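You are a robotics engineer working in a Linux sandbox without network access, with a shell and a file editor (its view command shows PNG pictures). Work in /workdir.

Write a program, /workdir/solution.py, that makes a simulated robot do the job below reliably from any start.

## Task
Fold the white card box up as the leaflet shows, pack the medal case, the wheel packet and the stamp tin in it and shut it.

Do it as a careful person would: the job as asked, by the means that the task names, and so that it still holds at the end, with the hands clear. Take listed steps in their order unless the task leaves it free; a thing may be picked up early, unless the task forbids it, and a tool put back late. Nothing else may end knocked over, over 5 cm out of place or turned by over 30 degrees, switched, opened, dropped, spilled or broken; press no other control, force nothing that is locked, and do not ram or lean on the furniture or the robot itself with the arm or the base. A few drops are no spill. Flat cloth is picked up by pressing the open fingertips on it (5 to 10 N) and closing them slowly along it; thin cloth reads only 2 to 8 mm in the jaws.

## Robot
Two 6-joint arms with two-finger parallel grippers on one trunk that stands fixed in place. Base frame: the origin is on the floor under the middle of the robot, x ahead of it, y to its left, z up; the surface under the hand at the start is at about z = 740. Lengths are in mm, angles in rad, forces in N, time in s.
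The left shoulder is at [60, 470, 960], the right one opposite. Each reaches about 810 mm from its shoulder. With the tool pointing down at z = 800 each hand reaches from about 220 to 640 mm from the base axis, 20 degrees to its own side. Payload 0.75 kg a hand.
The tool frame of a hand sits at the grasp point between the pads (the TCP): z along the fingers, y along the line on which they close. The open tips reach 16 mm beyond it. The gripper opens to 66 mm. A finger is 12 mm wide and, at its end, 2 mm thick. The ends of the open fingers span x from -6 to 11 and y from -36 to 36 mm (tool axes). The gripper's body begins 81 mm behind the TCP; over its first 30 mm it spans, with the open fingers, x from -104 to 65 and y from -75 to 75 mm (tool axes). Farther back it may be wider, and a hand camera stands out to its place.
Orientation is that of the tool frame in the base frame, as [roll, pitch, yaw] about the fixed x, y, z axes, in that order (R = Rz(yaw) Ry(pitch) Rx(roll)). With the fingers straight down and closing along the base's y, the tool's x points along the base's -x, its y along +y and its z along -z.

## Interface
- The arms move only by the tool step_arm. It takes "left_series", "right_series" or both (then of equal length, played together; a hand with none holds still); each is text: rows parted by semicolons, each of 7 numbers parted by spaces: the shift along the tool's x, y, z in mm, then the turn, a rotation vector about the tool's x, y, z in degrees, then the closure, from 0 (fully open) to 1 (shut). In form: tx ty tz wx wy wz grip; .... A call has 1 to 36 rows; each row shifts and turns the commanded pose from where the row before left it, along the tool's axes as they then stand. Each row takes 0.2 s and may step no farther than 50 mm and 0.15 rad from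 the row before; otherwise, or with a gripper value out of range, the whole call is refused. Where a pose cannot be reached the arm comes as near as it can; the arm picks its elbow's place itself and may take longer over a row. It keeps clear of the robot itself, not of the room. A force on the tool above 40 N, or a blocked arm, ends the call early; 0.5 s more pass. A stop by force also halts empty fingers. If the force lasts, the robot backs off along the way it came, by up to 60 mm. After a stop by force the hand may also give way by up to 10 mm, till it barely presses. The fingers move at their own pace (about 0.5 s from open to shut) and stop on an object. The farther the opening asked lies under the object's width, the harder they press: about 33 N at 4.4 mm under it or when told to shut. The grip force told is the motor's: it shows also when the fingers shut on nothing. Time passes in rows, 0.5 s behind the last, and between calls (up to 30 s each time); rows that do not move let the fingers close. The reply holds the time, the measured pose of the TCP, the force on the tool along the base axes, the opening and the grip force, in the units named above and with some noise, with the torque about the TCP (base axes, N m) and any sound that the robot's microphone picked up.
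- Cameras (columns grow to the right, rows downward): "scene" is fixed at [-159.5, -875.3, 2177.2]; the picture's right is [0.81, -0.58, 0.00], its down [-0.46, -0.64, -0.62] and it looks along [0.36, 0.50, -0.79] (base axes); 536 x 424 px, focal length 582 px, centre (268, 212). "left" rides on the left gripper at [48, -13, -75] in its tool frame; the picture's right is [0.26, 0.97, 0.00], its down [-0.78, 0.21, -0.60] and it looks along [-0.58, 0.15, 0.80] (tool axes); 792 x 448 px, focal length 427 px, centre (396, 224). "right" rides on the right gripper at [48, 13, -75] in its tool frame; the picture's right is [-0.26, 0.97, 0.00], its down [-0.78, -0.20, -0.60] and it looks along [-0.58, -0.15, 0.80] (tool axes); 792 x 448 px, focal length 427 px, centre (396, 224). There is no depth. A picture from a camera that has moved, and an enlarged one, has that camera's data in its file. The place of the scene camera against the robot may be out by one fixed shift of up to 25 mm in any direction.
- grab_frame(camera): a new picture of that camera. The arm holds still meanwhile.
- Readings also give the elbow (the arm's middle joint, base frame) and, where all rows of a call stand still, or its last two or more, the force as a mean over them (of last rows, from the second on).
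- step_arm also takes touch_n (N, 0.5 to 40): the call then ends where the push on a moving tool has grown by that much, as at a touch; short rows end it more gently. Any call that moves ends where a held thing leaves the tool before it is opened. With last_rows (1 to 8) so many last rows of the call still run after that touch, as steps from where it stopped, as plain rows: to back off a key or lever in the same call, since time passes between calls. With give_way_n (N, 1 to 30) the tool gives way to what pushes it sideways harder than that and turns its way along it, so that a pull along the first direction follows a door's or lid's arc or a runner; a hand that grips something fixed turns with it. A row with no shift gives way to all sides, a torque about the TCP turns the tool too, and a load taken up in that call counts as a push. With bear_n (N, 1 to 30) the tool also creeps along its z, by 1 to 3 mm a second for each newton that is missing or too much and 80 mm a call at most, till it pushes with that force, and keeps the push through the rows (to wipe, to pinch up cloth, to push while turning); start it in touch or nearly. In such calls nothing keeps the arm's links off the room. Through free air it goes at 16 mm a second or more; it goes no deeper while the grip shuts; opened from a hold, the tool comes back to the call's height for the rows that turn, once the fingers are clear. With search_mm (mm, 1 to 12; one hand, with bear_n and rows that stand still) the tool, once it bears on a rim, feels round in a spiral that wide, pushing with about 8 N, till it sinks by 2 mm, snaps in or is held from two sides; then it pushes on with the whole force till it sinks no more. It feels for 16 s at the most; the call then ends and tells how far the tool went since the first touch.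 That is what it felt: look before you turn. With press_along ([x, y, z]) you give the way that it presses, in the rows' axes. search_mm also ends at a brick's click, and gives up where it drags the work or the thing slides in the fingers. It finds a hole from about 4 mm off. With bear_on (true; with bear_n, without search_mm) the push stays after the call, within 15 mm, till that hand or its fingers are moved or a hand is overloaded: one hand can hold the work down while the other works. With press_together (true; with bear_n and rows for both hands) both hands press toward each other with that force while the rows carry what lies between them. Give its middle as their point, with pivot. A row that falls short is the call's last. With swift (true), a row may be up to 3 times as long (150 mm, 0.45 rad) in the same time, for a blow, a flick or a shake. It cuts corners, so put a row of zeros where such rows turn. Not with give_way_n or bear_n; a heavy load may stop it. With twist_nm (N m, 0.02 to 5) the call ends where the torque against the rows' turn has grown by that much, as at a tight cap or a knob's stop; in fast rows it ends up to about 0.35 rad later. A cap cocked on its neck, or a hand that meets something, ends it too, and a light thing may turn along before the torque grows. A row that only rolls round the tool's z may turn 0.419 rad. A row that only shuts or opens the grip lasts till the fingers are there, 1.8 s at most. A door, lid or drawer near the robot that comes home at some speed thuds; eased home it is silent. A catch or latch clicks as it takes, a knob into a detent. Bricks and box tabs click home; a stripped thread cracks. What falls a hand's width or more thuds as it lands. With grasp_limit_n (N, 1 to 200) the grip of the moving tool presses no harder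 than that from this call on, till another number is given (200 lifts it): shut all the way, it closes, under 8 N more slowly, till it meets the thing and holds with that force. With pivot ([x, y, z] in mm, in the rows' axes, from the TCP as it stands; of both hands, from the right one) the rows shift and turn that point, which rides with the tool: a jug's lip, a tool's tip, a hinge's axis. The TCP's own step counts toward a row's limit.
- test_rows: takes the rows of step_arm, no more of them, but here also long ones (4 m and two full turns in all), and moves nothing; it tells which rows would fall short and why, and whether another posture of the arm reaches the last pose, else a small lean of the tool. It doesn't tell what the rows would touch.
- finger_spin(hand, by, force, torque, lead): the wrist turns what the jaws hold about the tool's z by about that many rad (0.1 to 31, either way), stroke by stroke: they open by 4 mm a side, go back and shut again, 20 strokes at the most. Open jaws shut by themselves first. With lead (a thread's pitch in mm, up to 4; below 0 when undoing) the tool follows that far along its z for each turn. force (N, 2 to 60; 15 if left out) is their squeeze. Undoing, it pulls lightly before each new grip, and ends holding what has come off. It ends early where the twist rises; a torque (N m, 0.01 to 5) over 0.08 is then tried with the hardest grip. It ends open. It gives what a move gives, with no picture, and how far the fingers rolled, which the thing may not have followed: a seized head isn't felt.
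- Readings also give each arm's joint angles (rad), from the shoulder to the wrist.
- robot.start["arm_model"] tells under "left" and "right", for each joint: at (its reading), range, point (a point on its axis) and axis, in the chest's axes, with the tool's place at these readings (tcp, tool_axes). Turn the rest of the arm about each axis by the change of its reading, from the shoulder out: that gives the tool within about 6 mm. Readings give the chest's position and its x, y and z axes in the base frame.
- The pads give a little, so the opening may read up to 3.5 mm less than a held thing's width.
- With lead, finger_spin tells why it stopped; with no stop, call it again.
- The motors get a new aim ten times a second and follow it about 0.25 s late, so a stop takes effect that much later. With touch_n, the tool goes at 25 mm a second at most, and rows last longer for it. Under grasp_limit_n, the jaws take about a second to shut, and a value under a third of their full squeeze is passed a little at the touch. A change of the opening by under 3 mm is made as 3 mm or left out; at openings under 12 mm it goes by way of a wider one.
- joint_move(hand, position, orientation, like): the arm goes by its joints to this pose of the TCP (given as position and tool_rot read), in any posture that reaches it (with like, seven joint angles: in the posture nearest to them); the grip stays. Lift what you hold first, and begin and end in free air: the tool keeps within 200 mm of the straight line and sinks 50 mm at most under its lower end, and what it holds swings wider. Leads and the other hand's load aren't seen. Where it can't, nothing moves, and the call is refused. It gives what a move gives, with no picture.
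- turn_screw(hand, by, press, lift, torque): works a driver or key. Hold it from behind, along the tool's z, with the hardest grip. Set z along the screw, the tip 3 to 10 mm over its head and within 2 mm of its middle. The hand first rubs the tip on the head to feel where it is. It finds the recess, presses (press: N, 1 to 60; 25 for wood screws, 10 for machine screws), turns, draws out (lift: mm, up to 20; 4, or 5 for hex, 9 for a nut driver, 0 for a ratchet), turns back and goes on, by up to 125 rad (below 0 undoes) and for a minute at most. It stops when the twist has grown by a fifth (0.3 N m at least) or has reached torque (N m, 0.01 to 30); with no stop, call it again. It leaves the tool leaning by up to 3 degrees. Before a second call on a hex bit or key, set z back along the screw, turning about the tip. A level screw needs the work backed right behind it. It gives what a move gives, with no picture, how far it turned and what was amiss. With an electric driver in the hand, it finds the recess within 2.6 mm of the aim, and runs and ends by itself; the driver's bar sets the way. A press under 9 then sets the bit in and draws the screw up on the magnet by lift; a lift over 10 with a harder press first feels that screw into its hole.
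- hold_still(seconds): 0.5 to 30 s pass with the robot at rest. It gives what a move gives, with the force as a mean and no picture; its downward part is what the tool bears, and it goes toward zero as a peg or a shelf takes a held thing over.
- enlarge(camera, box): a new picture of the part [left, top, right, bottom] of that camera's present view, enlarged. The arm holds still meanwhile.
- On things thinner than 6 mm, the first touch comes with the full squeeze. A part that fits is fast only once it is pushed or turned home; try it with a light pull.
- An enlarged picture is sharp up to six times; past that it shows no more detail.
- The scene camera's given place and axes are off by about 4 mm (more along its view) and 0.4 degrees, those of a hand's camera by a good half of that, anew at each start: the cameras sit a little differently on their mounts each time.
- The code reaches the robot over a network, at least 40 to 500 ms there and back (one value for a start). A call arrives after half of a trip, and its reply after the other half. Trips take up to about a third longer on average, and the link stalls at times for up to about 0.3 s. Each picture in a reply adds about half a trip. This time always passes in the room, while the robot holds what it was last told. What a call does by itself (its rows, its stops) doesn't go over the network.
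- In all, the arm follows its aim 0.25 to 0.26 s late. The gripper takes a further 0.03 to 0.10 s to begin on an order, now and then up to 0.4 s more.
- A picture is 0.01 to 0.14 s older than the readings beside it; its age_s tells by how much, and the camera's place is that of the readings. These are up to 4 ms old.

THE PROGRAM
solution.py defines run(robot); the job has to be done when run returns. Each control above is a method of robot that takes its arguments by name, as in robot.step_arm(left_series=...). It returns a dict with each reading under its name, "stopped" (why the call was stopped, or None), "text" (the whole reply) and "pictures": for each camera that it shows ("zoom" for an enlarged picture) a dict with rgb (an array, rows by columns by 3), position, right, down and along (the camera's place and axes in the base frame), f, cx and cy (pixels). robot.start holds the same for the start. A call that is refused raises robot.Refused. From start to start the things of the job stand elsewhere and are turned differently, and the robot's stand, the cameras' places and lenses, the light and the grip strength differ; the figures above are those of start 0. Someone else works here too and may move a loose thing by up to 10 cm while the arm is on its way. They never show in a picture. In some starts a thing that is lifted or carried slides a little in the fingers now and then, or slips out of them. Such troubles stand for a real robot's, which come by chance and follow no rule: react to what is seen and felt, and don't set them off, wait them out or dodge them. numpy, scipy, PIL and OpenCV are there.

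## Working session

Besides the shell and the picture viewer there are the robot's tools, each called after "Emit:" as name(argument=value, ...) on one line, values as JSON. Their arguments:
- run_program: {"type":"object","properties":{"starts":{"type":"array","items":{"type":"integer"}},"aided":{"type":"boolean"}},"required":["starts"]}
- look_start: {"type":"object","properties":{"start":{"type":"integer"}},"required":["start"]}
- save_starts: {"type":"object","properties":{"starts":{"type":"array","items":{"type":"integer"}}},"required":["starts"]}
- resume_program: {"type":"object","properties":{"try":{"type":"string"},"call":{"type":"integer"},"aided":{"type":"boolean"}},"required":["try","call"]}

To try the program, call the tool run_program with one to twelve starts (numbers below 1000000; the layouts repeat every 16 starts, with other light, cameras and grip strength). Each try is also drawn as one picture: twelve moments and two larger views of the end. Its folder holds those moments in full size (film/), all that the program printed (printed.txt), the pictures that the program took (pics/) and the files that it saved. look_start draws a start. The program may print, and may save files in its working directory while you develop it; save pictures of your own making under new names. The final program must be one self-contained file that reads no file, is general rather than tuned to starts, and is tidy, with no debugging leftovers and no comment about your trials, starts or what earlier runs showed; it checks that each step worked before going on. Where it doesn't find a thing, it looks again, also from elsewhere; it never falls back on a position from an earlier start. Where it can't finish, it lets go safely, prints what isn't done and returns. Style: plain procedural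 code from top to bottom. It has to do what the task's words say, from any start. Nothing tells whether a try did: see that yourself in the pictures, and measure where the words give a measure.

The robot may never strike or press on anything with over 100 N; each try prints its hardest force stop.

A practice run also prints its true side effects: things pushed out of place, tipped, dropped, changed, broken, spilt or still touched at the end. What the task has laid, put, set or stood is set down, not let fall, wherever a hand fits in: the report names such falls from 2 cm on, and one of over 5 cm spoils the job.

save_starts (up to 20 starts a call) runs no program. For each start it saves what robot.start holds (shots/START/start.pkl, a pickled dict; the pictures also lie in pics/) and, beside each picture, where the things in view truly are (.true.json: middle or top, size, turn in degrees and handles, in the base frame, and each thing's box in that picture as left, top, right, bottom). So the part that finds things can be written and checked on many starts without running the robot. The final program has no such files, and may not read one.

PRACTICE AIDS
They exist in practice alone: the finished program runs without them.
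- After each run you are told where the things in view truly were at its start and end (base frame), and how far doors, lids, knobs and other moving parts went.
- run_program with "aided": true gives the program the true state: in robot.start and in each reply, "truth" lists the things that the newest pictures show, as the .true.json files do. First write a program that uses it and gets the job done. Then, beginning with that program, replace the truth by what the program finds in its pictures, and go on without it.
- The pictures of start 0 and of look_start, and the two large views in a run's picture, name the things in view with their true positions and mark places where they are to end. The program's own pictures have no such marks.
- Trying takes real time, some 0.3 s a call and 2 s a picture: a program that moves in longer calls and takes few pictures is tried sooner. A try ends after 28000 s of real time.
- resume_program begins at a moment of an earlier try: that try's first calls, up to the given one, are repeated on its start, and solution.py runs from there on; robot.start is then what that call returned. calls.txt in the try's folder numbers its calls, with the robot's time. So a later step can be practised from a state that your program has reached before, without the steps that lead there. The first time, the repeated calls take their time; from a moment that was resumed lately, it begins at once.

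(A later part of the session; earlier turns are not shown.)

```bash
cd /workdir/src; cat i_job.py
```

```text
# ---------------------------------------------------------------- folding the box

SIGNS = {'+': 1, '-': -1}
LID_SPOTS = [(0, 190), (30, 190), (-30, 190)]
BASE_SPOTS = [(0, 0), (0, 30), (0, -30), (30, 0), (-30, 0)]


def pry_lid(attempt):
    """Lift the flat lid by pressing a pad against the edge of a wing, and crease it so that it stays off the table."""
    hand, force, top = state['lid hand'], min(10.0 + 1.5 * attempt, 14.0), 68

    def pose(option, angle, out=0.0, height=0.0, inward=0.0, upward=0.0):
        side, T = option
        Q, t = panel_frames({'lid': angle})['lid']
        normal = vec(0.367 * side, 0.93, 0)
        return pad_at(t + Q @ (vec(100 * side, 269.3, -CARD / 2) + out * normal) + height * UP, T, -normal, 30.0,
                      Q @ (upward * UP - inward * normal))

    def plan(side):
        normal = vec(0.367 * side, 0.93, 0)
        along = np.cross(UP, normal)
        Q = rot(np.radians(6) * along)
        options = [(0.1 * abs(tilt) + (2 if side == state['way'] * (-1) ** attempt else 0),
                    (side, axes(Q @ lean(tilt, along), roll * Q @ normal)))
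                   for tilt in range(-20, 21, 10) for roll in (1, -1)]
        return plan_pair(hand, options, lambda each: [(pose(each, angle), [card_shape({'lid': min(angle, 55)}, NAMES)])
                                                      for angle in (0, 30, 55)], [(33 * side, 108)], [90])

    _, option, hold = arrange(lambda: cheapest(plan(side) for side in (1, -1)))
    travel(hand, pose(option, 0, 10, 90))
    move(hand, pose(option, 0, 10, 12))
    trim(hand)
    press(other_hand(hand), hold, 15)
    move(hand, pose(option, 0, 10), pose(option, 0, 10, upward=-8), step=3)
    move_both({hand: [pose(option, 0, inward=force, upward=-6)],
               **braced(0.5 * force * vec(0.367 * option[0], 0.93, 0))}, step=3)
    move(hand, *[pose(option, angle, inward=force * min(1, 1.6 - angle / 65), upward=min(angle / 15, 1.3))
                 for angle in (0, 0, 2, 4, 7, 10, *np.linspace(15, top, 9))], step=4)
    wait(20)
    move_both({hand: [pose(option, 0.7 * top, inward=3), pose(option, 0.6 * top, 10), pose(option, 0.6 * top, 25, 40)],
               **braced(NO_PUSH)}, step=4)
    state['folds']['lid'] = 31.0
    unpress()


def crease_lid(attempt):
    """Make the lid stand higher than it does."""
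    if not can_carry():
        return pry_lid(attempt)
    top = np.clip(state['folds']['lid'] / 0.6 + 42, 70, 100)
    course = [{}, {'back': 0, 'lid': top, 'flap': state['folds']['flap'] + 5}]
    hand, grip, hold = arrange(lambda: plan_pinch(state['lid hand'], 'flap', [(0, (0, 305), -90)], course, 40,
                                                  [(0, 108), (0, 55)]))
    pinch(hand, grip, 40)
    press(other_hand(hand), hold)
    lead(hand, grip, course[1:])
    wait(20)
    lead(hand, grip, [{'lid': sprung(top) - 5}])
    release(hand, 40)
    unpress()


def rock(hold):
    """Press the creased lid flat, which tips the rest of the blank up so that its panels can be pinched."""
    press(state['lid hand'], hold, 16, 60)
    state['folds'].update(rocked(13))
    look([state['front hand']])
    if state['folds']['tilt'] < 8:
        unpress()
        look()
        crease_lid(0)
        raise Trouble('the blank does not tip up')


def roll_side(sign):
    """Fold a side wall up and over by turning the wrist, with its front ear for a handle."""
    side, top = 'side' + sign, 148
    choices = [(0.3 * (15 - turn), (116 * SIGNS[sign], -118), 90 + turn * SIGNS[sign]) for turn in (15, 8, 0)]
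    course = [rocked(13), {**rocked(22), 'front ear' + sign: 0}, {side: top}]
    hand, grip, hold = arrange(lambda: plan_pinch(state['front hand'], 'front ear' + sign, choices, course, 60,
                                                  LID_SPOTS))
    rock(hold)
    pinch(hand, grip, 60)
    lead(hand, grip, course[1:])
    wait(25)
    lead(hand, grip, [{side: 100}, {side: sprung(top), **rocked(17)}])
    release(hand)
    unpress()


def raise_side(sign, attempt):
    if state['folds']['side' + sign] < 50:
        return roll_side(sign)
    push_panel('side' + sign, 146, [(126 * SIGNS[sign], y) for y in (0, -40, 40)],
               [(-40 * SIGNS[sign], y) for y in (0, 45, -45)] + [(0, 55), (0, -55)], 3, 30)


def fold_ear(name, attempt):
    side, end = SIGNS[name[-1]], -1 if name.startswith('front') else 1
    push_panel(name, min(156 + 6 * attempt, 166), [(97 * side, 125.5 * end - 2.5)],
               [(-20 * side, -20 * end), (20 * side, -45 * end), (-40 * side, 30 * end), (-40 * side, -45 * end)], 1, 25)


def straighten_side(sign, attempt):
    push_panel('side' + sign, 96 + 2 * attempt, [(126 * SIGNS[sign], y) for y in (0, -40, 40)],
               [(-30 * SIGNS[sign], y) for y in (0, 45, -45)] + [(0, 45), (0, -45)], 3, 10 + 10 * min(attempt, 2))


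def crease_front(attempt):
    """Pinch the inner wall, and crease first the roll and then the foot of the front wall."""
    choices = [(0.2 * abs(turn), (0, -166), 90 + turn) for turn in range(-30, 31, 15)]
    rolled, lifted = {'front': 0, 'top': 62, 'inner': 62}, {'front': 68, 'top': 30, 'inner': 30}
    course = [rocked(13), {**rocked(2), 'front': 0, 'top': 30, 'inner': 30}, {**rocked(0), **rolled}, lifted]

    def plan():
        first = plan_pinch(state['front hand'], 'inner', choices, course, 60, LID_SPOTS)
        second = plan_pinch(state['front hand'], 'inner', [(0, *first[2][1:3])] if first[2] else [],
                            [rolled, lifted], 0, [(0, 108)])
        return max(first[0], second[0]), *first[1:], second[3]

    hand, grip, lid_hold, back_hold = arrange(plan)
    rock(lid_hold)
    pinch(hand, grip, 60)
    lead(hand, grip, course[1:2])
    unpress()
    press(state['lid hand'], back_hold)
    lead(hand, grip, [rolled])
    wait(25)
    move_both(braced(-3 * Y))
    lead(hand, grip, [lifted], lambda folds: 6 * Y)
    wait(20)
    lead(hand, grip, [{'front': 34, 'top': 33, 'inner': 33}])
    move_both(braced(NO_PUSH))
    release(hand)
    unpress()


def front_axes(tilt):
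    return axes(lean(tilt, Y), state['way'] * Y)


def front_pad(angle, radius, push):
    """The outer pad of the open hand pushing on the front wall."""
    Q, t = panel_frames({'front': angle})['front']
    return pad_at(t + Q @ vec(0, -81.5 - radius, -CARD / 2), front_axes(50), Y, 66.0, push * Q[:, 2])


def tuck_pose(dip, height):
    """The outer tip on the front wall at this height, the inner one on the inner wall, which dips below level."""
    a = np.radians(dip)
    y, z = 8.3 + 33 * np.cos(a) + 1.5 * np.sin(a), 49.5 - height - 33 * np.sin(a) + 1.5 * np.cos(a)
    return pad_at(vec(0, -83, height), front_axes(np.degrees(np.arctan2(z, y))), Y, np.hypot(y, z), 3 * Y)


def astride(y, z, tilt, opening, down=0.0):
    """The hand astride the front wall."""
    T = front_axes(tilt)
    return at(vec(0, y, z) - 3.5 * T[:, 0], T, opening, -down * UP)


def tuck_front(attempt):
    """Raise the front wall, roll the inner wall over the ears and squeeze its tabs into their slots."""
    hand, start = state['front hand'], state['folds']['front']
    rolled = start > 75 and state['folds']['top'] + state['folds']['inner'] > 145
    shapes = [card_shape({'front': 90, 'top': 90, 'inner': 90}, NAMES)]
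    poses = [front_pad(min(start, 80) - 10, 40, 0), tuck_pose(-25, 26), astride(-79, 17, -14, 30)]
    hold = arrange(lambda: plan_pair(hand, [(0, poses)], lambda each: [(pose, shapes) for pose in each],
                                     [(0, 40), (0, 55)]))[2]
    press(other_hand(hand), hold)
    if rolled:
        travel(hand, astride(-66, 100, 0, 54))
        trim(hand)
        move(hand, astride(-66, 22, 0, 54), astride(-75, 20, 0, 14), step=5, loose=True)
    else:
        first = front_pad(min(start, 80) - 10, 40, 0)
        outside = (first[0] - 30 * box_frame(state['box'])[0] @ Y, *first[1:])
        travel(hand, raised(outside, 70))
        move(hand, outside, first, step=6)
        trim(hand)
        rising = [front_pad(a, r, (a - 30) / 20) for a, r in ((35, 37), (45, 37), (55, 37), (65, 37), (75, 37),
                                                              (83, 35), (89, 32)) if a > min(start, 80)]
        extra = follow(hand, rising, 8)
        tucking = [tuck_pose(*each) for each in ((-25, 26), (-10, 26), (5, 25), (20, 24), (35, 23), (48, 22))]
        extra = follow(hand, [pad_at(vec(0, -83, 27), front_axes(52), Y, 66.0, 3 * Y), *tucking], 12, extra)
        move(hand, (*tucking[-1][:2], 14.0, tucking[-1][3] + extra), loose=True)
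        wait(1)
    state['folds'].update(front=90.0, top=90.0, inner=90.0)
    for _ in range(3):
        move(hand, astride(-75, 20, 0, 28), step=3, loose=True)
        move(hand, astride(-79, 17, -14, 30, 2), step=3, loose=True)
        move(hand, astride(-79, 17, -14, 0, 2), loose=True)
        move(hand, astride(-79, 17, -8, 0, 2), astride(-77.5, 17, -2, 0, 2), astride(-77, 17, 1, 0, 2), step=2, loose=True)
        flat = 5 < jaws(hand) < 10
        if flat:
            break
    move(hand, astride(-75, 20, 0, 28), step=3, loose=True)
    move(hand, astride(-75, 100, 0, 34), loose=True)
    unpress()


def roll_wing(sign, attempt):
    """Fold a wing of the lid over by turning the wrist."""
    if not can_carry():
        return crease_lid(attempt)
    name, top, lid = 'wing' + sign, 112, state['folds']['lid']
    choices = [(0.2 * abs(15 - turn), (108 * SIGNS[sign], 248), -90 - turn * SIGNS[sign]) for turn in (0, 15, 30)]
    course = [{}, {'lid': 44}, {name: top}]
    hand, grip, hold = arrange(lambda: plan_pinch(state['lid hand'], name, choices, course, 60, BASE_SPOTS))
    press(other_hand(hand), hold)
    pinch(hand, grip, 60)
    lead(hand, grip, course[1:])
    wait(15)
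    lead(hand, grip, [{name: sprung(top)}, {'lid': max(lid, 30)}])
    release(hand)
    unpress()


def fold_flap(attempt):
    """Pinch the flap and fold it so far that it will spring against the front wall from inside."""
    if not can_carry():
        return crease_lid(attempt)
    now, lid = state['folds']['flap'], state['folds']['lid']
    top = 108 + 8 * attempt if now < 62 else 25
    course = [{}, {'lid': min(lid, 12), 'flap': top}]
    choices = [(0.2 * abs(turn), (0, 306), turn - 90) for turn in range(-30, 31, 15)]
    hand, grip, hold = arrange(lambda: plan_pinch(state['lid hand'], 'flap', choices, course, 40, BASE_SPOTS))
    press(other_hand(hand), hold)
    pinch(hand, grip, 40)
    lead(hand, grip, course[1:])
    wait(25)
    lead(hand, grip, [{'lid': lid, 'flap': 62}])
    release(hand)
    unpress()


def press_wing(sign, attempt):
    side = SIGNS[sign]
    push_panel('wing' + sign, min(160 + 4 * attempt, 168), [(112 * side, y) for y in (215, 195, 240)],
               [(-30 * side, 170), (0, 160), (-30 * side, 150)], 2 + attempt, 25, rocked(13))


def crease_back(attempt):
    """Draw the lid up by its flap, keeping it taut so that the back wall folds and the lid stays straight."""
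    top = min(76 + 6 * attempt, 88)
    course = [{}, {'back': 25, 'lid': 10}, {'back': top, 'lid': 6, 'flap': state['folds']['flap'] - 14}]
    choices = [(0.2 * abs(turn), (0, 303), turn - 90) for turn in range(-30, 31, 15)]
    hand, grip, hold = arrange(lambda: plan_pinch(state['lid hand'], 'flap', choices, course, 40, [(0, 52), (0, 40)]))
    press(other_hand(hand), hold, 17)
    pinch(hand, grip, 40)
    lead(hand, grip, course[1:], lambda folds: -6 * min(1, folds['back'] / 20) * lean(90 - folds['back'] - 10, -Y))
    wait(25)
    lead(hand, grip, [{'back': sprung(top), 'lid': 14}])
    release(hand)
    unpress()


def fold_box():
    folds = lambda name: state['folds'][name]
    clear_way(work_places()[0])
    insist('lift the lid off the table', crease_lid, lambda: folds('lid') > 24)
    shift_box(work_places()[0])
    for sign in SIGNS:
        insist('raise the side walls', lambda k: raise_side(sign, k), lambda: folds('side' + sign) > 65)
    for name in NAMES[3:7]:
        insist('fold the ears in', lambda k: fold_ear(name, k), lambda: folds(name) > 80)
    for sign in SIGNS:
        insist('set the side walls upright', lambda k: straighten_side(sign, k), lambda: folds('side' + sign) > 80, 1, False)
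    insist('crease the front wall', crease_front, lambda: folds('front') > 22 and folds('top') + folds('inner') > 50, 2, False)
    insist('lock the front wall', tuck_front, lambda: folds('front') > 82 and folds('top') + folds('inner') > 168, 2, False)
    for sign in SIGNS:
        insist('fold the wings up', lambda k: roll_wing(sign, k), lambda: folds('wing' + sign) > 48)
    insist('fold the flap', fold_flap, lambda: 48 < folds('flap') < 78, 2, False)
    for sign in SIGNS:
        insist('fold the wings in', lambda k: press_wing(sign, k), lambda: folds('wing' + sign) > 87, 2, False)
    insist('raise the back wall', crease_back, lambda: folds('back') > 32, 3, False)
    if np.abs(state['box'] - work_places()[0])[:2].max() > 40:
        shift_box(work_places()[0])


# ---------------------------------------------------------------- packing and shutting

SLOTS = {'wheel packet': (0, 41), 'stamp tin': (-33, -19), 'medal case': (43, -19)}


def packed(name):
    R, origin = box_frame(state['box'])
    corners = (good_corners(name, state['goods'][name]) - origin) @ R
    return np.all(np.abs(corners[:, :2] - [0, 4]) < [77.5, 71])


def pack(name):
    def slot():
        R, origin = box_frame(state['box'])
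        return np.append(origin + R @ vec(*SLOTS[name], CARD), state['box'][2])

    arrange(lambda: plan_good(name, slot()))
    move_good(name, slot())


def closing_pose(back, lid, forth=0.0, down=0.0, off=0.0):
    """The upper tip of the open hand on the lid's outer face, the lower one no nearer than the back wall."""
    Q, t = panel_frames({'back': back, 'lid': lid})['lid']
    point = t + Q @ vec(0, 129.7 + 52, -2.5 - off)
    tilt = min(62, np.degrees(np.arccos(np.clip((83.5 - point[1]) / 66, 0, 1))))
    T = axes(lean(tilt, -Y), state['way'] * Y)
    return at(point + 33 * state['way'] * T[:, 1] - 3.5 * T[:, 0], T, 66.0, -forth * Y - down * UP)


def front_tip(y, z, tilt, forth=0.0, down=0.0):
    T = front_axes(tilt)
    return at(vec(0, y - 2, z) - 3.5 * T[:, 0], T, 0.0, forth * Y - down * UP)


def shut_lid(attempt):
    """One hand swings the back wall and the lid over; the other keeps the box in place and guides the flap in."""
    pusher, stop = state['lid hand'], state['front hand']
    back, lid = state['folds']['back'], state['folds']['lid']
    travel(stop, front_tip(-130, 90, 45))
    move(stop, front_tip(-92, 42, 45))
    trim(stop)
    move(stop, front_tip(-83, 42, 45))
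    first = closing_pose(back, lid, off=10)
    behind = (first[0] + box_frame(state['box'])[0] @ vec(0, 90, 15), *first[1:])
    travel(pusher, raised(behind, 20))
    move(pusher, behind, first)
    trim(pusher)
    move(pusher, closing_pose(max(back, 50), lid), closing_pose(70, lid + 4, 1, 1), step=4)
    move_both({pusher: [closing_pose(90, max(28, lid + 10), 3, 2)], stop: [front_tip(-83, 42, 45, 3, 1)]}, step=4)
    move(pusher, closing_pose(90, 45, 3, 3), closing_pose(90, 60, 2, 3), step=3)
    move_both({pusher: [closing_pose(90, 60, 0, 3)], stop: [front_tip(-88, 42, 45), front_tip(-108, 56, 32)]}, step=3)
    move(pusher, closing_pose(90, 69, 0, 3), step=3)
    move_both({pusher: [closing_pose(90, 69, 4, 3)], stop: [front_tip(-70, 56, 30, 4)]}, step=3)
    move(pusher, closing_pose(90, 81, 4, 6), step=3)
    move_both({pusher: [closing_pose(90, 81, 0, 6)], stop: [front_tip(-80, 62, 30), front_tip(-95, 70, 35)]}, step=3)
    move(pusher, closing_pose(90, 92, 0, 10), step=3)
    wait(20)
    state['folds'].update(back=90.0, lid=90.0, flap=90.0)
    move_both({pusher: [closing_pose(90, 60), backed(closing_pose(90, 60), 60)],
               stop: [backed(front_tip(-95, 70, 35), 60)]}, step=4)


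def insist(what, action, done, tries=4, needed=True, check=look):
    """Do an action, which is told how often it was tried before, until done says that it has worked."""
    for attempt in range(tries):
        if done():
            return
        try:
            action(attempt)
            if check:
                check()
        except (Trouble, state['robot'].Refused) as trouble:
            print('Trying to %s: %s.' % (what, trouble))
            let_go()
            look()
    if needed and not done():
        raise Failure('could not %s' % what)


def run(robot):
    begin(robot)
    survey()
    job()


def job():
    fold_box()
    for name in GOODS:
        insist('pack the ' + name, lambda k: pack(name), lambda: packed(name), check=None)
    look()
    insist('shut the lid', shut_lid, lambda: state['folds']['back'] + state['folds']['lid'] > 175, 1)
    park(*HANDS)
```

```bash
cd /workdir/tool; cat > t.py <<'EOF'
from ed import *
sub('''def blank_cover(points, box, margin):
    """Which points lie within margin of the card, were it at the place box with its lid laid flat."""''','''def card_gaps(points, box):
    """How far points lie from the card, seen from above, were it at the place box with its lid laid flat."""''')
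sub("PANEL_LOW, PANEL_HIGH).min(1) <= margin","PANEL_LOW, PANEL_HIGH).min(1)")
sub("white[blank_cover(grid.reshape(-1, 3), state['box'], 6).reshape(white.shape) | (grid[..., 0] < 380)] = 0","white[(card_gaps(grid.reshape(-1, 3), state['box']).reshape(white.shape) < 6) | (grid[..., 0] < 380)] = 0")
sub("table |= blank_cover(points, state['box'], 10)","table |= card_gaps(points, state['box']) < 10")
fn('''
def way_gaps(points, goal):
    """How far points lie from the card's way to the place goal, and from where a hand works before its front there."""
    before = goal - 110 * box_frame(goal)[0] @ Y
    return np.min([card_gaps(points, box) for box in (*places_between(state['box'], goal, 6), before)], axis=0)
''',after='work_places')
fn('in_the_way')
fn('''
def clear_way(goal):
    """Put aside the goods that lie where the box is to go."""
    def put_aside(name):
        place, spots = state['goods'][name], state['table']
        others = [each[:3] for other, each in state['goods'].items() if other != name]
        spots = spots[np.abs(cdist(spots, [shoulder(hand) for hand in HANDS]).min(1) - 440) < 130]
        room = np.min([way_gaps(spots, goal).clip(0, 80), cdist(spots, others).min(1) - 35]
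                      + [gaps(spots, Q[None], t[None], *span)[:, 0] - 20 for Q, t, *span in state['leaflet']], axis=0)
        for k in np.argsort(0.04 * np.linalg.norm(spots - place[:3], axis=1) - room):
            if room[k] > 50 and plan_good(name, np.append(spots[k], 0))[0] < EASY:
                return move_good(name, np.append(spots[k], 0))
        raise Trouble('there is no room for the %s' % name)

    for name in GOODS:
        insist('put the %s aside' % name, lambda attempt: put_aside(name),
               lambda: way_gaps(good_corners(name, state['goods'][name]), goal).min() > 12, 2, False, None)
''')
EOF
python3 t.py; ./mk.py cheat=True; (timeout 550 python3 dry.py 1 8 > /tmp/d1.txt 2>&1 &) ; cat > t2.py <<'EOF'
from diag import *
import json,glob
d=pickle.load(open('/workdir/runs/075_start0/state_1.pkl','rb')); state.update(d)
t=state['table']; print(t[:,0].min(),t[:,0].max(),t[:,1].min(),t[:,1].max(),len(t), state['leaflet'][0][1])
for x in np.unique(t[:,0]): print(x, ''.join('#' if (np.abs(t[:,:2]-[x,y]).sum(1)<1).any() else '.' for y in np.arange(740,-761,-20)))
EOF
python3 t2.py; sleep 100; cat /tmp/d1.txt
```

```text
260.0 840.0 -760.0 640.0 1095 [676. 112. 743.]
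260.0 ................###.........................................................
280.0 .............######........#................................................
300.0 .........###########......###...............................................
320.0 .........#############..#########...........................................
340.0 ........###########################.........................................
360.0 ........################################....................................
380.0 .........##################################.................................
400.0 .........#####################################..............................
420.0 ........#######################################.............................
440.0 ........#######################################........######...............
460.0 ........########################################......########..............
480.0 ........##########################################..##########..............
500.0 ........#######################################################.......#.....
520.0 .......###############################################################......
540.0 .......###############################################################......
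560.0 .......###############################################################......
580.0 .......##############.....############################################......
600.0 .......############................###################################......
620.0 ......############.........................###########################......
640.0 ......###########............................#########################......
660.0 ......###########.............................#######################.......
680.0 ......##########...............................######################.......
700.0 ......#########................................######################.......
720.0 ......########.................................#######################......
740.0 ......#######...................................######################......
760.0 ......#######...................................######################......
780.0 ......######....................................#######################.....
800.0 .....######.....................................########################....
820.0 .....######......................................###########################
840.0 .....#####.......................................###########################
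=== layout 1
leaflet [array([708., 136., 743.])]
#1 clear_way t=0 Trying to put the wheel packet aside: there is no room for the wheel packet.
  > x=512 y=189 yaw=9
Trying to put the wheel packet aside: there is no room for the wheel packet.
  > 
 (medal case->[ 560. -400.])#2 lift the lid off the table t=40 Trying to put the wheel packet aside: there is no room for the wheel packet.
  > 
Trying to put the wheel packet aside: there is no room for the wheel packet.
  > 
 (stamp tin->[ 440. -440.])  > x=376 y=167
  > x=410 y=-50
 [c2 from inf, 3 plans 2s]  > l=31
#3 shift_box t=224   > yaw=0
#4 raise the side walls t=244  [c6]  > l=13 T=13
  > s+=85 l=22 T=0
#5 raise the side walls t=327  [c7]  > l=13 T=13
  > s-=85 l=22 T=0
#6 fold the ears in t=404   > yaw=12
 [c5 from 17, 13 plans 1s]  > fe+=90
#7 fold the ears in t=499  [c8]  > fe-=90
#8 fold the ears in t=578  [c8]  > be+=90
#9 fold the ears in t=645  [c12]  > be-=90
#12 crease the front wall t=728  [c5]  > l=13 T=13
  > f=34 t=33 i=33 l=22 T=0
#13 lock the front wall t=834  [c5]  > f=90 t=90 i=90
#14 fold the wings up t=889  [c4]  > l=30 w+=63
#15 fold the wings up t=943   > y=-15 yaw=0
 [c5 from inf, 5 plans 0s]  > w-=63
#16 fold the flap t=1022  [c1]  > fl=62
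#17 fold the wings in t=1084   > x=385 y=-85
 [c7 from inf, 18 plans 2s]  > l=22 w+=92
#18 fold the wings in t=1180   > x=435 y=-120
 [c6 from 33, 26 plans 5s]  > w-=92
#19 raise the back wall t=1268   > x=410 y=20 yaw=-12
 [c8 from inf, 38 plans 1s]  > b=42 l=14 fl=48
#20 shift_box t=1359   > y=-50 yaw=0
#21 pack the wheel packet t=1379  [c5] (wheel packet->[410.  -9.])#22 pack the stamp tin t=1417  [c2] (stamp tin->[377. -69.])#23 pack the medal case t=1449  [c11] (medal case->[453. -69.])  > 
#24 shut the lid t=1485   > b=90 l=90 fl=90
end t=1565 real 19
calls 458 pics 79
=== layout 8
leaflet [array([ 856., -408.,  743.])]
#1 clear_way t=0  (stamp tin->[ 340. -440.]) (medal case->[ 460. -440.])#2 lift the lid off the table t=51  (stamp tin->[ 340. -500.])  > x=402 y=-116 yaw=-24
 [c7 from inf, 12 plans 0s]  > l=31
#3 shift_box t=175   > x=410 y=-50 yaw=0
#4 raise the side walls t=199  [c6]  > l=13 T=13
  > s+=85 l=22 T=0
#5 raise the side walls t=281  [c7]  > l=13 T=13
  > s-=85 l=22 T=0
#6 fold the ears in t=359   > yaw=12
 [c5 from 17, 13 plans 1s]  > fe+=90
#7 fold the ears in t=453  [c8]  > fe-=90
#8 fold the ears in t=532  [c8]  > be+=90
#9 fold the ears in t=599  [c12]  > be-=90
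#12 crease the front wall t=682  [c5]  > l=13 T=13
  > f=34 t=33 i=33 l=22 T=0
#13 lock the front wall t=789  [c5]  > f=90 t=90 i=90
#14 fold the wings up t=843  [c4]  > l=30 w+=63
#15 fold the wings up t=897   > y=-15 yaw=0
 [c5 from inf, 5 plans 0s]  > w-=63
#16 fold the flap t=976  [c1]  > fl=62
#17 fold the wings in t=1038   > x=385 y=-85
 [c7 from inf, 18 plans 2s]  > l=22 w+=92
#18 fold the wings in t=1134   > x=435 y=-120
 [c6 from 33, 26 plans 5s]  > w-=92
#19 raise the back wall t=1223   > x=410 y=20 yaw=-12
 [c8 from inf, 38 plans 1s]  > b=42 l=14 fl=48
#20 shift_box t=1314   > y=-50 yaw=0
#21 pack the wheel packet t=1333  [c5] (wheel packet->[410.  -9.])#22 pack the stamp tin t=1370  [c2] (stamp tin->[377. -69.])#23 pack the medal case t=1402  [c11] (medal case->[453. -69.])  > 
#24 shut the lid t=1438   > b=90 l=90 fl=90
end t=1518 real 15
calls 443 pics 72
```

```bash
cd /workdir/tool; cat > vis.py <<'EOF'
from lib import *
import pickle
np.set_printoptions(precision=2,suppress=True,linewidth=200)
def unslim(v):
    raw=cv2.imdecode(v['png'],1); rgb=cv2.GaussianBlur(raw.astype('f4'),(0,0),.8)
    bright=cv2.morphologyEx(rgb.max(2),cv2.MORPH_CLOSE,np.ones((9,9)))
    return {**v,'raw':raw,'rgb':rgb,'clear':cv2.erode((bright>0.42*np.percentile(bright,85)).astype('f4'),np.ones((3,3)))}
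def out(im,name='s'): cv2.imwrite('/workdir/pics/%s.png'%name,np.clip(im,0,255).astype('u1')[...,::-1])
EOF
cat > t2.py <<'EOF'
from vis import *
d=pickle.load(open('/workdir/runs/075_start0/survey.pkl','rb')); state.update(pickle.load(open('/workdir/runs/075_start0/state_1.pkl','rb')))
V=[unslim(v) for v in d['views']]
m=np.stack([table_map(V,[v['rgb'][...,c] for v in V]) for c in range(3)],-1)
w=table_map(V,[coloured(v,32,12,.33) for v in V])
g=table_grid(4.); t=state['table']; m2=np.repeat(w[...,None],3,2)*255
for p in t: m2[int((p[0]-60)/4),int((p[1]+760)/4)]=(255,0,0)
im=np.vstack([m[::-1,::-1],m2[::-1,::-1]]); out(cv2.resize(im,None,fx=2,fy=2))
EOF
ls ../runs/075_start0 | head -40; python3 t2.py
```

```text
calls.txt
film
film.png
look_0290.pkl
look_0314.pkl
look_0326.pkl
look_0399.pkl
look_0411.pkl
look_0479.pkl
look_0503.pkl
look_0581.pkl
look_0665.pkl
look_0742.pkl
look_0817.pkl
look_0869.pkl
look_0913.pkl
look_0969.pkl
look_1034.pkl
look_1099.pkl
look_1165.pkl
pics
printed.txt
solution.py
state_1.pkl
state_10.pkl
state_11.pkl
state_2.pkl
state_3.pkl
state_4.pkl
state_5.pkl
state_6.pkl
state_7.pkl
state_8.pkl
state_9.pkl
survey.pkl
```

View /workdir/pics/s.png

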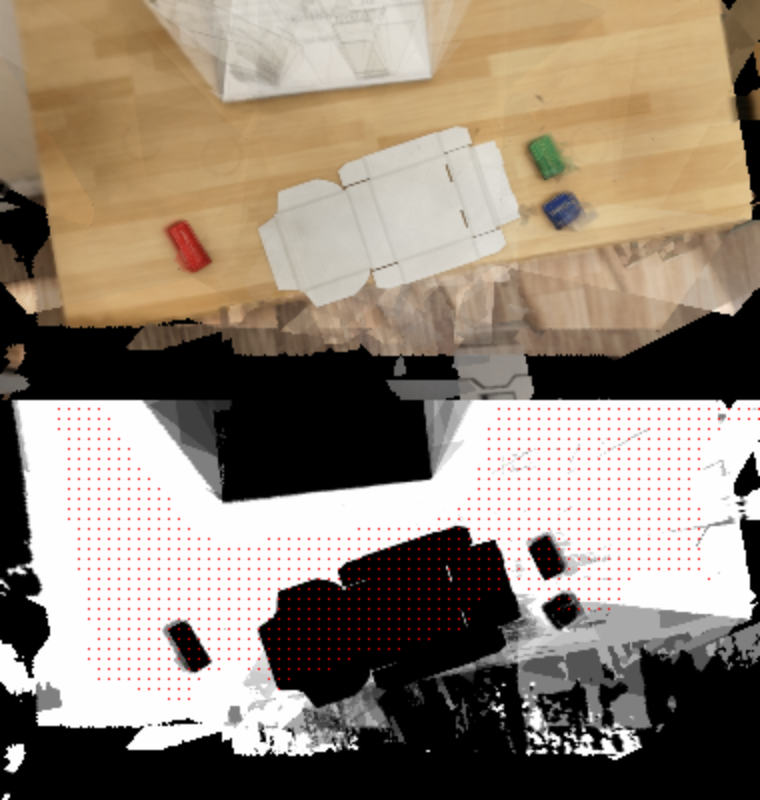

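```bash
cd /workdir/tool; timeout 300 python3 dry.py 5 | head -20; cat > t2.py <<'EOF'
from diag import *
state.update(pickle.load(open('/tmp/dry/state_2.pkl','rb')))
print(state['box'],state['goods'],state['leaflet'][0][1]); W=work_places(False); print(len(W),W[:10])
EOF
python3 t2.py
```

```text
=== layout 5
leaflet [array([656., 196., 743.])]
#1 clear_way t=0  (stamp tin->[ 380. -440.]) (medal case->[ 500. -440.])#2 lift the lid off the table t=51   > x=298 y=46 yaw=34
  > 
  > 
 [cinf from inf, 17 plans 0s]Trying to lift the lid off the table: the hands cannot get at the card.
  > 
  > 
  > 
 [cinf from inf, 17 plans 0s]Trying to lift the lid off the table: the hands cannot get at the card.
  > 
  > 
  > 
 [cinf from inf, 17 plans 0s]Trying to lift the lid off the table: the hands cannot get at the card.
  > 
  > 
  > 
 [cinf from inf, 17 plans 0s]Trying to lift the lid off the table: the hands cannot get at the card.
  > 
    ~~~~~~^^^^^^^^^^^^^^^^^^^^^^^^^^^^^^^^^^^^^^^^^^^^^^^^^^^^^^^^^^^^^^^^^^^^^
[413.   124.     0.59] {'wheel packet': array([446.  , 453.  , 740.  ,   2.29]), 'stamp tin': array([ 383.  , -440.  ,  740.  ,   -3.14]), 'medal case': array([ 503.  , -440.  ,  740.  ,   -1.57])} [656. 196. 743.]
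29 [array([410.  , -50.  ,   0.59]), array([410.  , -85.  ,   0.59]), array([410.  , -15.  ,   0.59]), array([435.  , -50.  ,   0.59]), array([435.  , -85.  ,   0.59]), array([435.  , -15.  ,   0.59]), array([ 410.  , -120.  ,    0.59]), array([410.  ,  20.  ,   0.59]), array([ 435.  , -120.  ,    0.59]), array([435.  ,  20.  ,   0.59])]
```

View /workdir/shots/5/pics/000_scene.png

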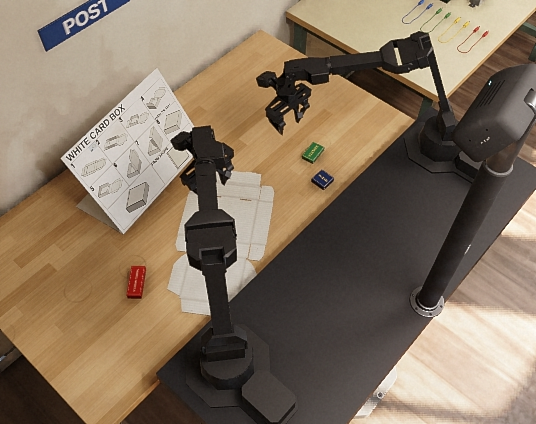

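```bash
cd /workdir/tool; cat > t.py <<'EOF'
from ed import *
sub('''    for axis in (X, Y, X):
        distance = (box_frame(goal)[1] - box_frame(state['box'])[1]) @ box_frame(state['box'])[0] @ axis
        if abs(distance) > 15:
            nudge_box(np.sign(distance) * axis, abs(distance))
            look()
''','''    for _ in range(3):
        R, origin = box_frame(state['box'])
        distance, way = max((((box_frame(goal)[1] - origin) @ R @ way, way) for way in (X, -X, Y, -Y)),
                            key=lambda each: each[0])
        if distance > 15:
            nudge_box(way, min(distance, 160))
            look()
''')
sub('''    if T is not None:
        park(other_hand(hand))
        travel(hand, pose(T, -22, 80))
        move(hand, pose(T, -22, 12))
        trim(hand)
        move(hand, pose(T, -22, 0), pose(T, -22, 0, -6 * UP), pose(T, distance - 4, 0, 2 * way - 6 * UP), step=5)
        move(hand, pose(T, distance - 14, 0), pose(T, distance - 14, 80))
        state['box'] = state['box'] + distance * box_frame(state['box'])[0] @ way
''','''    if T is None:
        raise Trouble('the edge of the blank is out of reach')
    park(other_hand(hand))
    travel(hand, pose(T, -22, 80))
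    move(hand, pose(T, -22, 12))
    trim(hand)
    move(hand, pose(T, -22, 0), pose(T, -22, 0, -6 * UP), pose(T, distance - 4, 0, 2 * way - 6 * UP), step=5)
    move(hand, pose(T, distance - 14, 0), pose(T, distance - 14, 80))
    state['box'] = state['box'] + distance * box_frame(state['box'])[0] @ way
''')
sub('''for tilt in (0, 10, 20, 30)
               for roll''','''for tilt in range(-20, 31, 10)
               for roll''')
sub("options = [(0.15 * tilt, axes(lean(tilt, -way)","options = [(0.15 * abs(tilt), axes(lean(tilt, -way)")
sub('''        for k, place in enumerate(work_places(can_carry())[:120]):
''','''        places = work_places() if can_carry() else sorted(work_places(False), key=lambda p: np.linalg.norm(p - here))
        for k, place in enumerate(places[:120]):
''')
EOF
python3 t.py; ./mk.py cheat=True; (timeout 500 python3 dry.py 5 1 2 4 6  | grep -v '^  >' | grep -E '^(===|#[123] |Try|end|Trace|leaf)|inf|c[1-3][0-9]' > /tmp/d1.txt 2>&1 &) ; timeout 500 python3 dry.py 8 11 13 14 15 | grep -E '^(===|#[123] |Try|end|Trace|leaf)|inf|c[1-3][0-9]' ; sleep 10; cat /tmp/d1.txt
```

```text
=== layout 8
leaflet [array([ 856., -408.,  743.])]
#1 clear_way t=0  (stamp tin->[ 340. -440.]) (medal case->[ 460. -440.])#2 lift the lid off the table t=51   > x=436 y=-39 yaw=-24
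 [c8 from inf, 28 plans 0s]  > l=31
#3 shift_box t=166   > x=410 yaw=0
#9 fold the ears in t=590  [c12]  > be-=90
 [c5 from inf, 5 plans 0s]  > w-=63
 [c7 from inf, 18 plans 1s]  > l=22 w+=92
 [c8 from inf, 38 plans 1s]  > b=42 l=14 fl=48
#21 pack the wheel packet t=1325  [c5] (wheel packet->[410.  -9.])#22 pack the stamp tin t=1361  [c2] (stamp tin->[377. -69.])#23 pack the medal case t=1393  [c11] (medal case->[453. -69.])  > 
end t=1509 real 14
=== layout 11
leaflet [array([612., -92., 743.])]
#1 clear_way t=0  (wheel packet->[560. 320.])#2 lift the lid off the table t=22  [c3]  > l=31 x=351 y=-140 yaw=-17
#3 shift_box t=95   > x=410 y=-50 yaw=0
#9 fold the ears in t=518  [c12]  > be-=90
 [c5 from inf, 5 plans 0s]  > w-=63
 [c7 from inf, 18 plans 1s]  > l=22 w+=92
 [c16 from 33, 164 plans 35s]  > w-=92
 [c6 from inf, 33 plans 1s]  > b=42 l=14 fl=48
#21 pack the wheel packet t=1252  [c5] (wheel packet->[410.  -9.])#22 pack the stamp tin t=1286  [c4] (stamp tin->[377. -69.])#23 pack the medal case t=1319  [c11] (medal case->[453. -69.])  > 
end t=1435 real 43
=== layout 13
leaflet [array([636.,  24., 743.])]
#1 clear_way t=0 #2 lift the lid off the table t=0  [c3]  > l=31 x=376 y=-172 yaw=5
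#3 shift_box t=71   > x=410 y=-50 yaw=0
#9 fold the ears in t=522  [c12]  > be-=90
 [c5 from inf, 5 plans 0s]  > w-=63
 [c7 from inf, 18 plans 1s]  > l=22 w+=92
 [c8 from inf, 38 plans 1s]  > b=42 l=14 fl=48
Trying to put the wheel packet aside: there is no room for the wheel packet.
Trying to put the stamp tin aside: there is no room for the stamp tin.
Trying to put the stamp tin aside: there is no room for the stamp tin.
end t=1494 real 29
=== layout 14
leaflet [array([ 624., -260.,  743.])]
#1 clear_way t=0  (stamp tin->[ 340. -500.])#2 lift the lid off the table t=25  [c8]  > l=31 x=439 y=-120 yaw=22
#3 shift_box t=96   > x=410 y=-50 yaw=0
#9 fold the ears in t=518  [c12]  > be-=90
 [c5 from inf, 5 plans 0s]  > w-=63
 [c7 from inf, 18 plans 1s]  > l=22 w+=92
 [c8 from inf, 35 plans 1s]  > b=42 l=14 fl=48
#21 pack the wheel packet t=1254  [c5] (wheel packet->[410.  -9.])#22 pack the stamp tin t=1290  [c2] (stamp tin->[377. -69.])#23 pack the medal case t=1322  [c11] (medal case->[453. -69.])  > 
end t=1438 real 13
=== layout 15
leaflet [array([632., -56., 743.])]
#1 clear_way t=0  (stamp tin->[ 460. -440.]) (medal case->[ 580. -400.])#2 lift the lid off the table t=44   > x=446 y=-61 yaw=21
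 [c5 from inf, 16 plans 0s]Trying to lift the lid off the table: the edge of the blank is out of reach.
#3 shift_box t=138   > x=410 y=-50 yaw=0
#9 fold the ears in t=559  [c12]  > be-=90
 [c5 from inf, 5 plans 0s]  > w-=63
 [c7 from inf, 18 plans 1s]  > l=22 w+=92
 [c6 from inf, 37 plans 1s]  > b=42 l=14 fl=48
#21 pack the wheel packet t=1294  [c11] (wheel packet->[410.  -9.])#22 pack the stamp tin t=1330  [c2] (stamp tin->[377. -69.])#23 pack the medal case t=1361  [c11] (medal case->[453. -69.])  > 
end t=1477 real 13
=== layout 5
leaflet [array([656., 196., 743.])]
#1 clear_way t=0  (stamp tin->[ 380. -440.]) (medal case->[ 500. -440.])#2 lift the lid off the table t=51  [c3 from inf, 23 plans 0s]Trying to lift the lid off the table: the edge of the blank is out of reach.
 [c7 from inf, 19 plans 0s]Trying to lift the lid off the table: the edge of the blank is out of reach.
 [c3 from inf, 23 plans 0s]Trying to lift the lid off the table: the edge of the blank is out of reach.
 [c7 from inf, 19 plans 0s]Trying to lift the lid off the table: the edge of the blank is out of reach.
end t=69 real 2
=== layout 1
leaflet [array([708., 136., 743.])]
#1 clear_way t=0 Trying to put the wheel packet aside: there is no room for the wheel packet.
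Trying to put the wheel packet aside: there is no room for the wheel packet.
Trying to put the wheel packet aside: there is no room for the wheel packet.
 [c5 from inf, 25 plans 2s]Trying to lift the lid off the table: the edge of the blank is out of reach.
 [c5 from inf, 19 plans 0s]Trying to lift the lid off the table: the edge of the blank is out of reach.
 [c6 from inf, 13 plans 0s]Trying to lift the lid off the table: the edge of the blank is out of reach.
 [c5 from inf, 19 plans 0s]Trying to lift the lid off the table: the edge of the blank is out of reach.
end t=120 real 5
=== layout 2
leaflet [array([684.,  56., 743.])]
#1 clear_way t=0  (stamp tin->[ 560. -400.]) (medal case->[ 400. -440.])#2 lift the lid off the table t=45  [c2]  > l=31 x=414 y=-88 yaw=-7
#3 shift_box t=117   > x=410 y=-50 yaw=0
#9 fold the ears in t=538  [c12]  > be-=90
 [c5 from inf, 5 plans 0s]  > w-=63
 [c7 from inf, 18 plans 1s]  > l=22 w+=92
 [c8 from inf, 38 plans 1s]  > b=42 l=14 fl=48
#21 pack the wheel packet t=1306  [c8] (wheel packet->[410.  -9.])#22 pack the stamp tin t=1340  [c2] (stamp tin->[377. -69.])#23 pack the medal case t=1371  [c11] (medal case->[453. -69.])  > 
end t=1487 real 13
=== layout 4
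leaflet [array([700., 432., 743.])]
#1 clear_way t=0  (stamp tin->[ 560. -400.]) (medal case->[ 400. -440.])#2 lift the lid off the table t=45   > x=475 y=-90 yaw=29
 [c4 from inf, 26 plans 0s]  > l=31
#3 shift_box t=148   > x=410 y=-50 yaw=0
#9 fold the ears in t=570  [c12]  > be-=90
 [c5 from inf, 5 plans 0s]  > w-=63
 [c7 from inf, 18 plans 1s]  > l=22 w+=92
 [c8 from inf, 38 plans 1s]  > b=42 l=14 fl=48
#21 pack the wheel packet t=1304  [c8] (wheel packet->[410.  -9.])#22 pack the stamp tin t=1338  [c2] (stamp tin->[377. -69.])#23 pack the medal case t=1372  [c11] (medal case->[453. -69.])  > 
end t=1488 real 14
=== layout 6
leaflet [array([ 672., -148.,  743.])]
#1 clear_way t=0  (wheel packet->[400. 360.]) (medal case->[ 340. -440.])#2 lift the lid off the table t=44  [c2]  > l=31 x=419 y=-78 yaw=-4
#3 shift_box t=116   > x=410 y=-50 yaw=0
#9 fold the ears in t=536  [c12]  > be-=90
 [c5 from inf, 5 plans 0s]  > w-=63
 [c7 from inf, 18 plans 1s]  > l=22 w+=92
 [c8 from inf, 38 plans 1s]  > b=42 l=14 fl=48
#21 pack the wheel packet t=1270  [c8] (wheel packet->[410.  -9.])#22 pack the stamp tin t=1304  [c2] (stamp tin->[377. -69.])#23 pack the medal case t=1338  [c11] (medal case->[453. -69.])  > 
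end t=1454 real 13
```

```bash
cd /workdir/tool; cat > t.py <<'EOF'
from ed import *
fn('''
def nudge_box(way, distance):
    """Shove the flat blank along one of its axes, with the shut finger tips against its edge."""
    middle, across = vec(0, 68, 0) - (134 if way[0] else 254) * way, np.cross(UP, way)
    options = [(0.1 * abs(aside) + 0.1 * abs(tilt - 10) + 0.15 * abs(bank),
                (middle + aside * across, rot(np.radians(bank) * way) @ axes(lean(tilt, way), closing)))
               for aside in (0, 40, -40) for tilt in (-10, 0, 10, 25) for bank in (0, 15, -15, 30, -30)
               for closing in (way, -way, across, -across)]

    def pose(option, ahead, height, push=NO_PUSH):
        spot, T = option
        return at(spot + ahead * way + height * UP - lowest_corner(T), T, 0.0, push)

    def steps(option):
        return [(pose(option, ahead, height), []) for ahead in (-26, distance) for height in (3, 80)]

    _, hand, option, _ = cheapest(plan_pair(each, options, steps, ()) for each in HANDS)
    if option is None:
        raise Trouble('the edge of the blank is out of reach')
    park(other_hand(hand))
    travel(hand, pose(option, -26, 80))
    move(hand, pose(option, -26, 12))
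    trim(hand)
    move(hand, pose(option, -26, 0), pose(option, -26, 0, -6 * UP), pose(option, distance - 4, 0, 3 * way - 6 * UP), step=5)
    move(hand, pose(option, distance - 10, 4), pose(option, distance - 14, 80))
    state['box'] = state['box'] + distance * box_frame(state['box'])[0] @ way
''')
sub("        if distance > 15:\n            nudge_box","        if distance > 20:\n            nudge_box")
EOF
python3 t.py; ./mk.py cheat=True; sed -i 's/abs(gr\[:,1\])<520/abs(gr[:,1]-state["box"][1])<600/' dry.py; (timeout 500 python3 dry.py 5 1 | grep -v '^  >' | grep -E '^(===|#[123] |Try|end|Trace|leaf)|c[1-3][0-9]' > /tmp/d1.txt 2>&1 &) ; timeout 500 python3 dry.py 15 13 | grep -E '^(===|#[123] |Try|end|Trace|leaf)|c[1-3][0-9]' ; sleep 10; cat /tmp/d1.txt
```

```text
=== layout 15
leaflet [array([632., -56., 743.])]
#1 clear_way t=0  (stamp tin->[ 460. -440.]) (medal case->[ 580. -400.])#2 lift the lid off the table t=44   > x=446 y=-61 yaw=21
#3 shift_box t=162   > x=410 y=-50 yaw=0
#9 fold the ears in t=584  [c12]  > be-=90
#21 pack the wheel packet t=1319  [c11] (wheel packet->[410.  -9.])#22 pack the stamp tin t=1355  [c2] (stamp tin->[377. -69.])#23 pack the medal case t=1386  [c11] (medal case->[453. -69.])  > 
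end t=1501 real 14
=== layout 13
leaflet [array([636.,  24., 743.])]
#1 clear_way t=0 #2 lift the lid off the table t=0  [c3]  > l=31 x=376 y=-172 yaw=5
#3 shift_box t=71   > x=410 y=-50 yaw=0
#9 fold the ears in t=522  [c12]  > be-=90
Trying to put the wheel packet aside: there is no room for the wheel packet.
Trying to put the stamp tin aside: there is no room for the stamp tin.
Trying to put the stamp tin aside: there is no room for the stamp tin.
end t=1494 real 35
=== layout 5
leaflet [array([656., 196., 743.])]
#1 clear_way t=0  (stamp tin->[ 380. -440.]) (medal case->[ 500. -440.])#2 lift the lid off the table t=51   > x=502 y=-9 yaw=34
#3 shift_box t=204   > y=-50 yaw=0
#9 fold the ears in t=629  [c12]  > be-=90
#21 pack the wheel packet t=1364  [c5] (wheel packet->[410.  -9.])#22 pack the stamp tin t=1403  [c2] (stamp tin->[377. -69.])#23 pack the medal case t=1435  [c11] (medal case->[453. -69.])  > 
end t=1550 real 15
=== layout 1
leaflet [array([708., 136., 743.])]
#1 clear_way t=0  (wheel packet->[340. 580.]) (medal case->[ 560. -400.])#2 lift the lid off the table t=50  (stamp tin->[ 440. -400.])  > x=537 y=31 yaw=9
end t=106 real 2
```

```bash
cd /workdir/tool; timeout 500 python3 dry.py 1 | tail -12; timeout 500 python3 dry.py 13 | tail -12
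```

```text
 [c5 from inf, 19 plans 0s]Trying to lift the lid off the table: the edge of the blank is out of reach.
  > 
    ~~~~~~^^^^^^^^^^^^^^^^^^^^^^^^^^^^^^^^^^^^^^^^^^^^^^^^^^^^^^^^^^^^^^^^^^^^^
  File "/workdir/solution.py", line 1855, in g
    try: return fn(*a,**k)
                ~~^^^^^^^^
  File "/workdir/solution.py", line 1755, in insist
    raise Failure('could not %s' % what)
<run_path>.Failure: could not lift the lid off the table

end t=106 real 2
calls 62 pics 20
  > 
Trying to put the wheel packet aside: there is no room for the wheel packet.
  > 
Trying to put the stamp tin aside: there is no room for the stamp tin.
  > 
Trying to put the stamp tin aside: there is no room for the stamp tin.
  > 
  > y=-50
 [c1 from 14, 3 plans 22s] (medal case->[453. -69.])  > 
#24 shut the lid t=1415   > b=90 l=90 fl=90
end t=1494 real 35
calls 441 pics 76
```

```bash
cd /workdir/tool; cat > t.py <<'EOF'
from ed import *
fn('''
def room_for(box):
    """Whether the box would lie on the table and off the leaflet at this place."""
    R, origin = box_frame(box)
    return cdist(origin + np.outer((-110, 0, 190), R @ Y), state['table']).min(1).max() < 45 \\
        and all(gaps(rim(box), Q[None], t[None], *span).min() > 25 for Q, t, *span in state['leaflet'])
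''',after='places_between')
fn('''
def rim(box):
    R, origin = box_frame(box)
    return origin + RIM @ R.T
''',after='places_between')
fn('''
def work_places():
    """Places for the box, the handiest first."""
    way = state['way']
    places = sorted(((x, y, turn) for x in range(335, 490, 25) for y in range(-155, 95, 35)
                     for turn in np.radians(np.arange(-24, 25, 12))),
                    key=lambda each: np.linalg.norm((each - vec(410, -50, 0)) * [1, 0.5, 150]))
    places = [vec(x, way * y, wrap(turn + np.arccos(way))) for x, y, turn in places]
    return [place for place in places if room_for(place)] or [state['box']]
''')
fn('''
def shoved(spot, stroke):
    """Where the flat blank ends when a finger tip at a spot on its edge makes a stroke, both in the box frame."""
    turn = 0.0
    for _ in range(6):
        arm = rot_z(turn) @ (spot - vec(0, 68, 0))
        turn += np.cross(arm, stroke / 6)[2] / (150 ** 2 + arm @ arm)
    R, origin = box_frame(state['box'])
    return vec(*(origin + R @ (spot + stroke - rot_z(turn) @ spot))[:2], wrap(state['box'][2] + turn))
''',after='carry_box')
fn('''
def nudge_box(goal):
    """Shove the flat blank toward the place goal, with the shut finger tips against its edge."""
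    edges = [(vec(x, y, 0), -90 * np.sign(y)) for x in (-45, 0, 45) for y in (-184, 323)] \\
        + [(vec(side * (122 if y > 150 else 134), y, 0), 90 + 90 * side) for side in (1, -1)
           for y in (-100, -45, 0, 45, 100, 200, 240)]
    shoves = [(spot, level(heading + slant), distance, shoved(spot, distance * level(heading + slant)))
              for spot, heading in edges for slant in (-18, 0, 18) for distance in (40, 80, 120, 160)]
    shoves = [(np.linalg.norm(rim(each[3]) - rim(goal), axis=1).mean(), each) for each in shoves
              if abs(wrap(each[3][2] - state['box'][2])) < 0.3 and room_for(each[3])]
    least = min((miss for miss, _ in shoves), default=0)
    options = [(0.3 * (miss - least) + 0.1 * abs(tilt - 10) + 0.15 * abs(bank),
                (shove, rot(np.radians(bank) * shove[1]) @ axes(lean(tilt, shove[1]), rot_z(turn) @ shove[1])))
               for miss, shove in shoves for tilt in (-5, 10, 25) for bank in (0, 25, -25)
               for turn in np.radians([0, 90, 180, 270])]

    def pose(option, part, height, push=0.0):
        (spot, way, distance, _), T = option
        return at(spot + (part * (distance + 24) - 26) * way + height * UP - lowest_corner(T), T, 0.0,
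                  push * (part / 2 * way - UP))

    def steps(option):
        return [(pose(option, part, height), []) for part in (0, 1) for height in (3, 80)]

    _, hand, option, _ = cheapest(plan_pair(each, options, steps, ()) for each in HANDS)
    if option is None:
        raise Trouble('the edge of the blank is out of reach')
    park(other_hand(hand))
    travel(hand, pose(option, 0, 80))
    move(hand, pose(option, 0, 12))
    trim(hand)
    move(hand, pose(option, 0, 0), pose(option, 0, 0, 5), pose(option, 1, 0, 5), step=5)
    move(hand, pose(option, 0.95, 4), pose(option, 0.9, 80))
    state['box'] = option[0][3]
''')
fn('''
def shift_box(goal):
    """Bring the box to the place goal or, as long as it lies flat, nearer to it."""
    clear_way(goal)
    if can_carry():
        carry_box(goal)
    else:
        nudge_box(goal)
    look()
''')
fn('''
def better_place(plan, bound):
    """A place for the box at which a plan costs less than bound, or None."""
    here, goal = state['box'], None
    for k, place in enumerate(work_places()[:120]):
        if bound < EASY - 6 + 0.1 * k:
            break
        state['box'] = place
        cost = plan()[0] + 0.05 * k
        if cost < bound:
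            goal, bound = place, cost
    state['box'] = here
    return goal
''',after='shift_box')
fn('''
def arrange(plan):
    """Make a plan, which gives its cost first; where that is high, first move the box to where it is lower."""
    best = plan()
    for _ in range(2 if can_carry() else 4):
        goal = better_place(plan, best[0] - 6) if best[0] > EASY else None
        if goal is None:
            break
        shift_box(goal)
        best = plan()
    if best[0] == np.inf:
        raise Trouble('the hands cannot get at the card')
    return best[1:]
''')
sub('''    arrange(lambda: plan_good(name, slot()))
    move_good(name, slot())''','''    move_good(name, slot())''')
fn('''
def pack(name):
    R, origin = box_frame(state['box'])
    move_good(name, np.append(origin + R @ vec(*SLOTS[name], CARD), state['box'][2]))
''')
EOF
python3 t.py; ./mk.py cheat=True;  (timeout 500 python3 dry.py 5 1 4 | grep -A5 -E '^#2 |^end|Try' | grep -vE '^#[4-9]' > /tmp/d1.txt 2>&1 &) ; timeout 500 python3 dry.py 15 8 | grep -A4 -E '^#2 |^end|Try' ; sleep 25; cat /tmp/d1.txt
```

```text
end t=1483 real 14
calls 427 pics 69
=== layout 8
leaflet [array([ 856., -408.,  743.])]
#1 clear_way t=0  (stamp tin->[ 340. -440.]) (medal case->[ 460. -440.])#2 lift the lid off the table t=51   > x=461 y=-59 yaw=-9
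--
end t=1495 real 15
calls 430 pics 69
end t=1512 real 15
calls 438 pics 71
=== layout 1
leaflet [array([708., 136., 743.])]
#1 clear_way t=0  (wheel packet->[340. 580.]) (medal case->[ 560. -400.])#2 lift the lid off the table t=50   > x=512 y=32 yaw=13
  > x=517 y=-46
--
end t=1595 real 18
calls 466 pics 78
=== layout 4
leaflet [array([700., 432., 743.])]
#1 clear_way t=0  (stamp tin->[ 560. -400.]) (medal case->[ 400. -440.])#2 lift the lid off the table t=45   > x=444 y=-98 yaw=14
 [c2 from inf, 3 plans 1s]  > l=31
--
end t=1486 real 15
calls 429 pics 69
```

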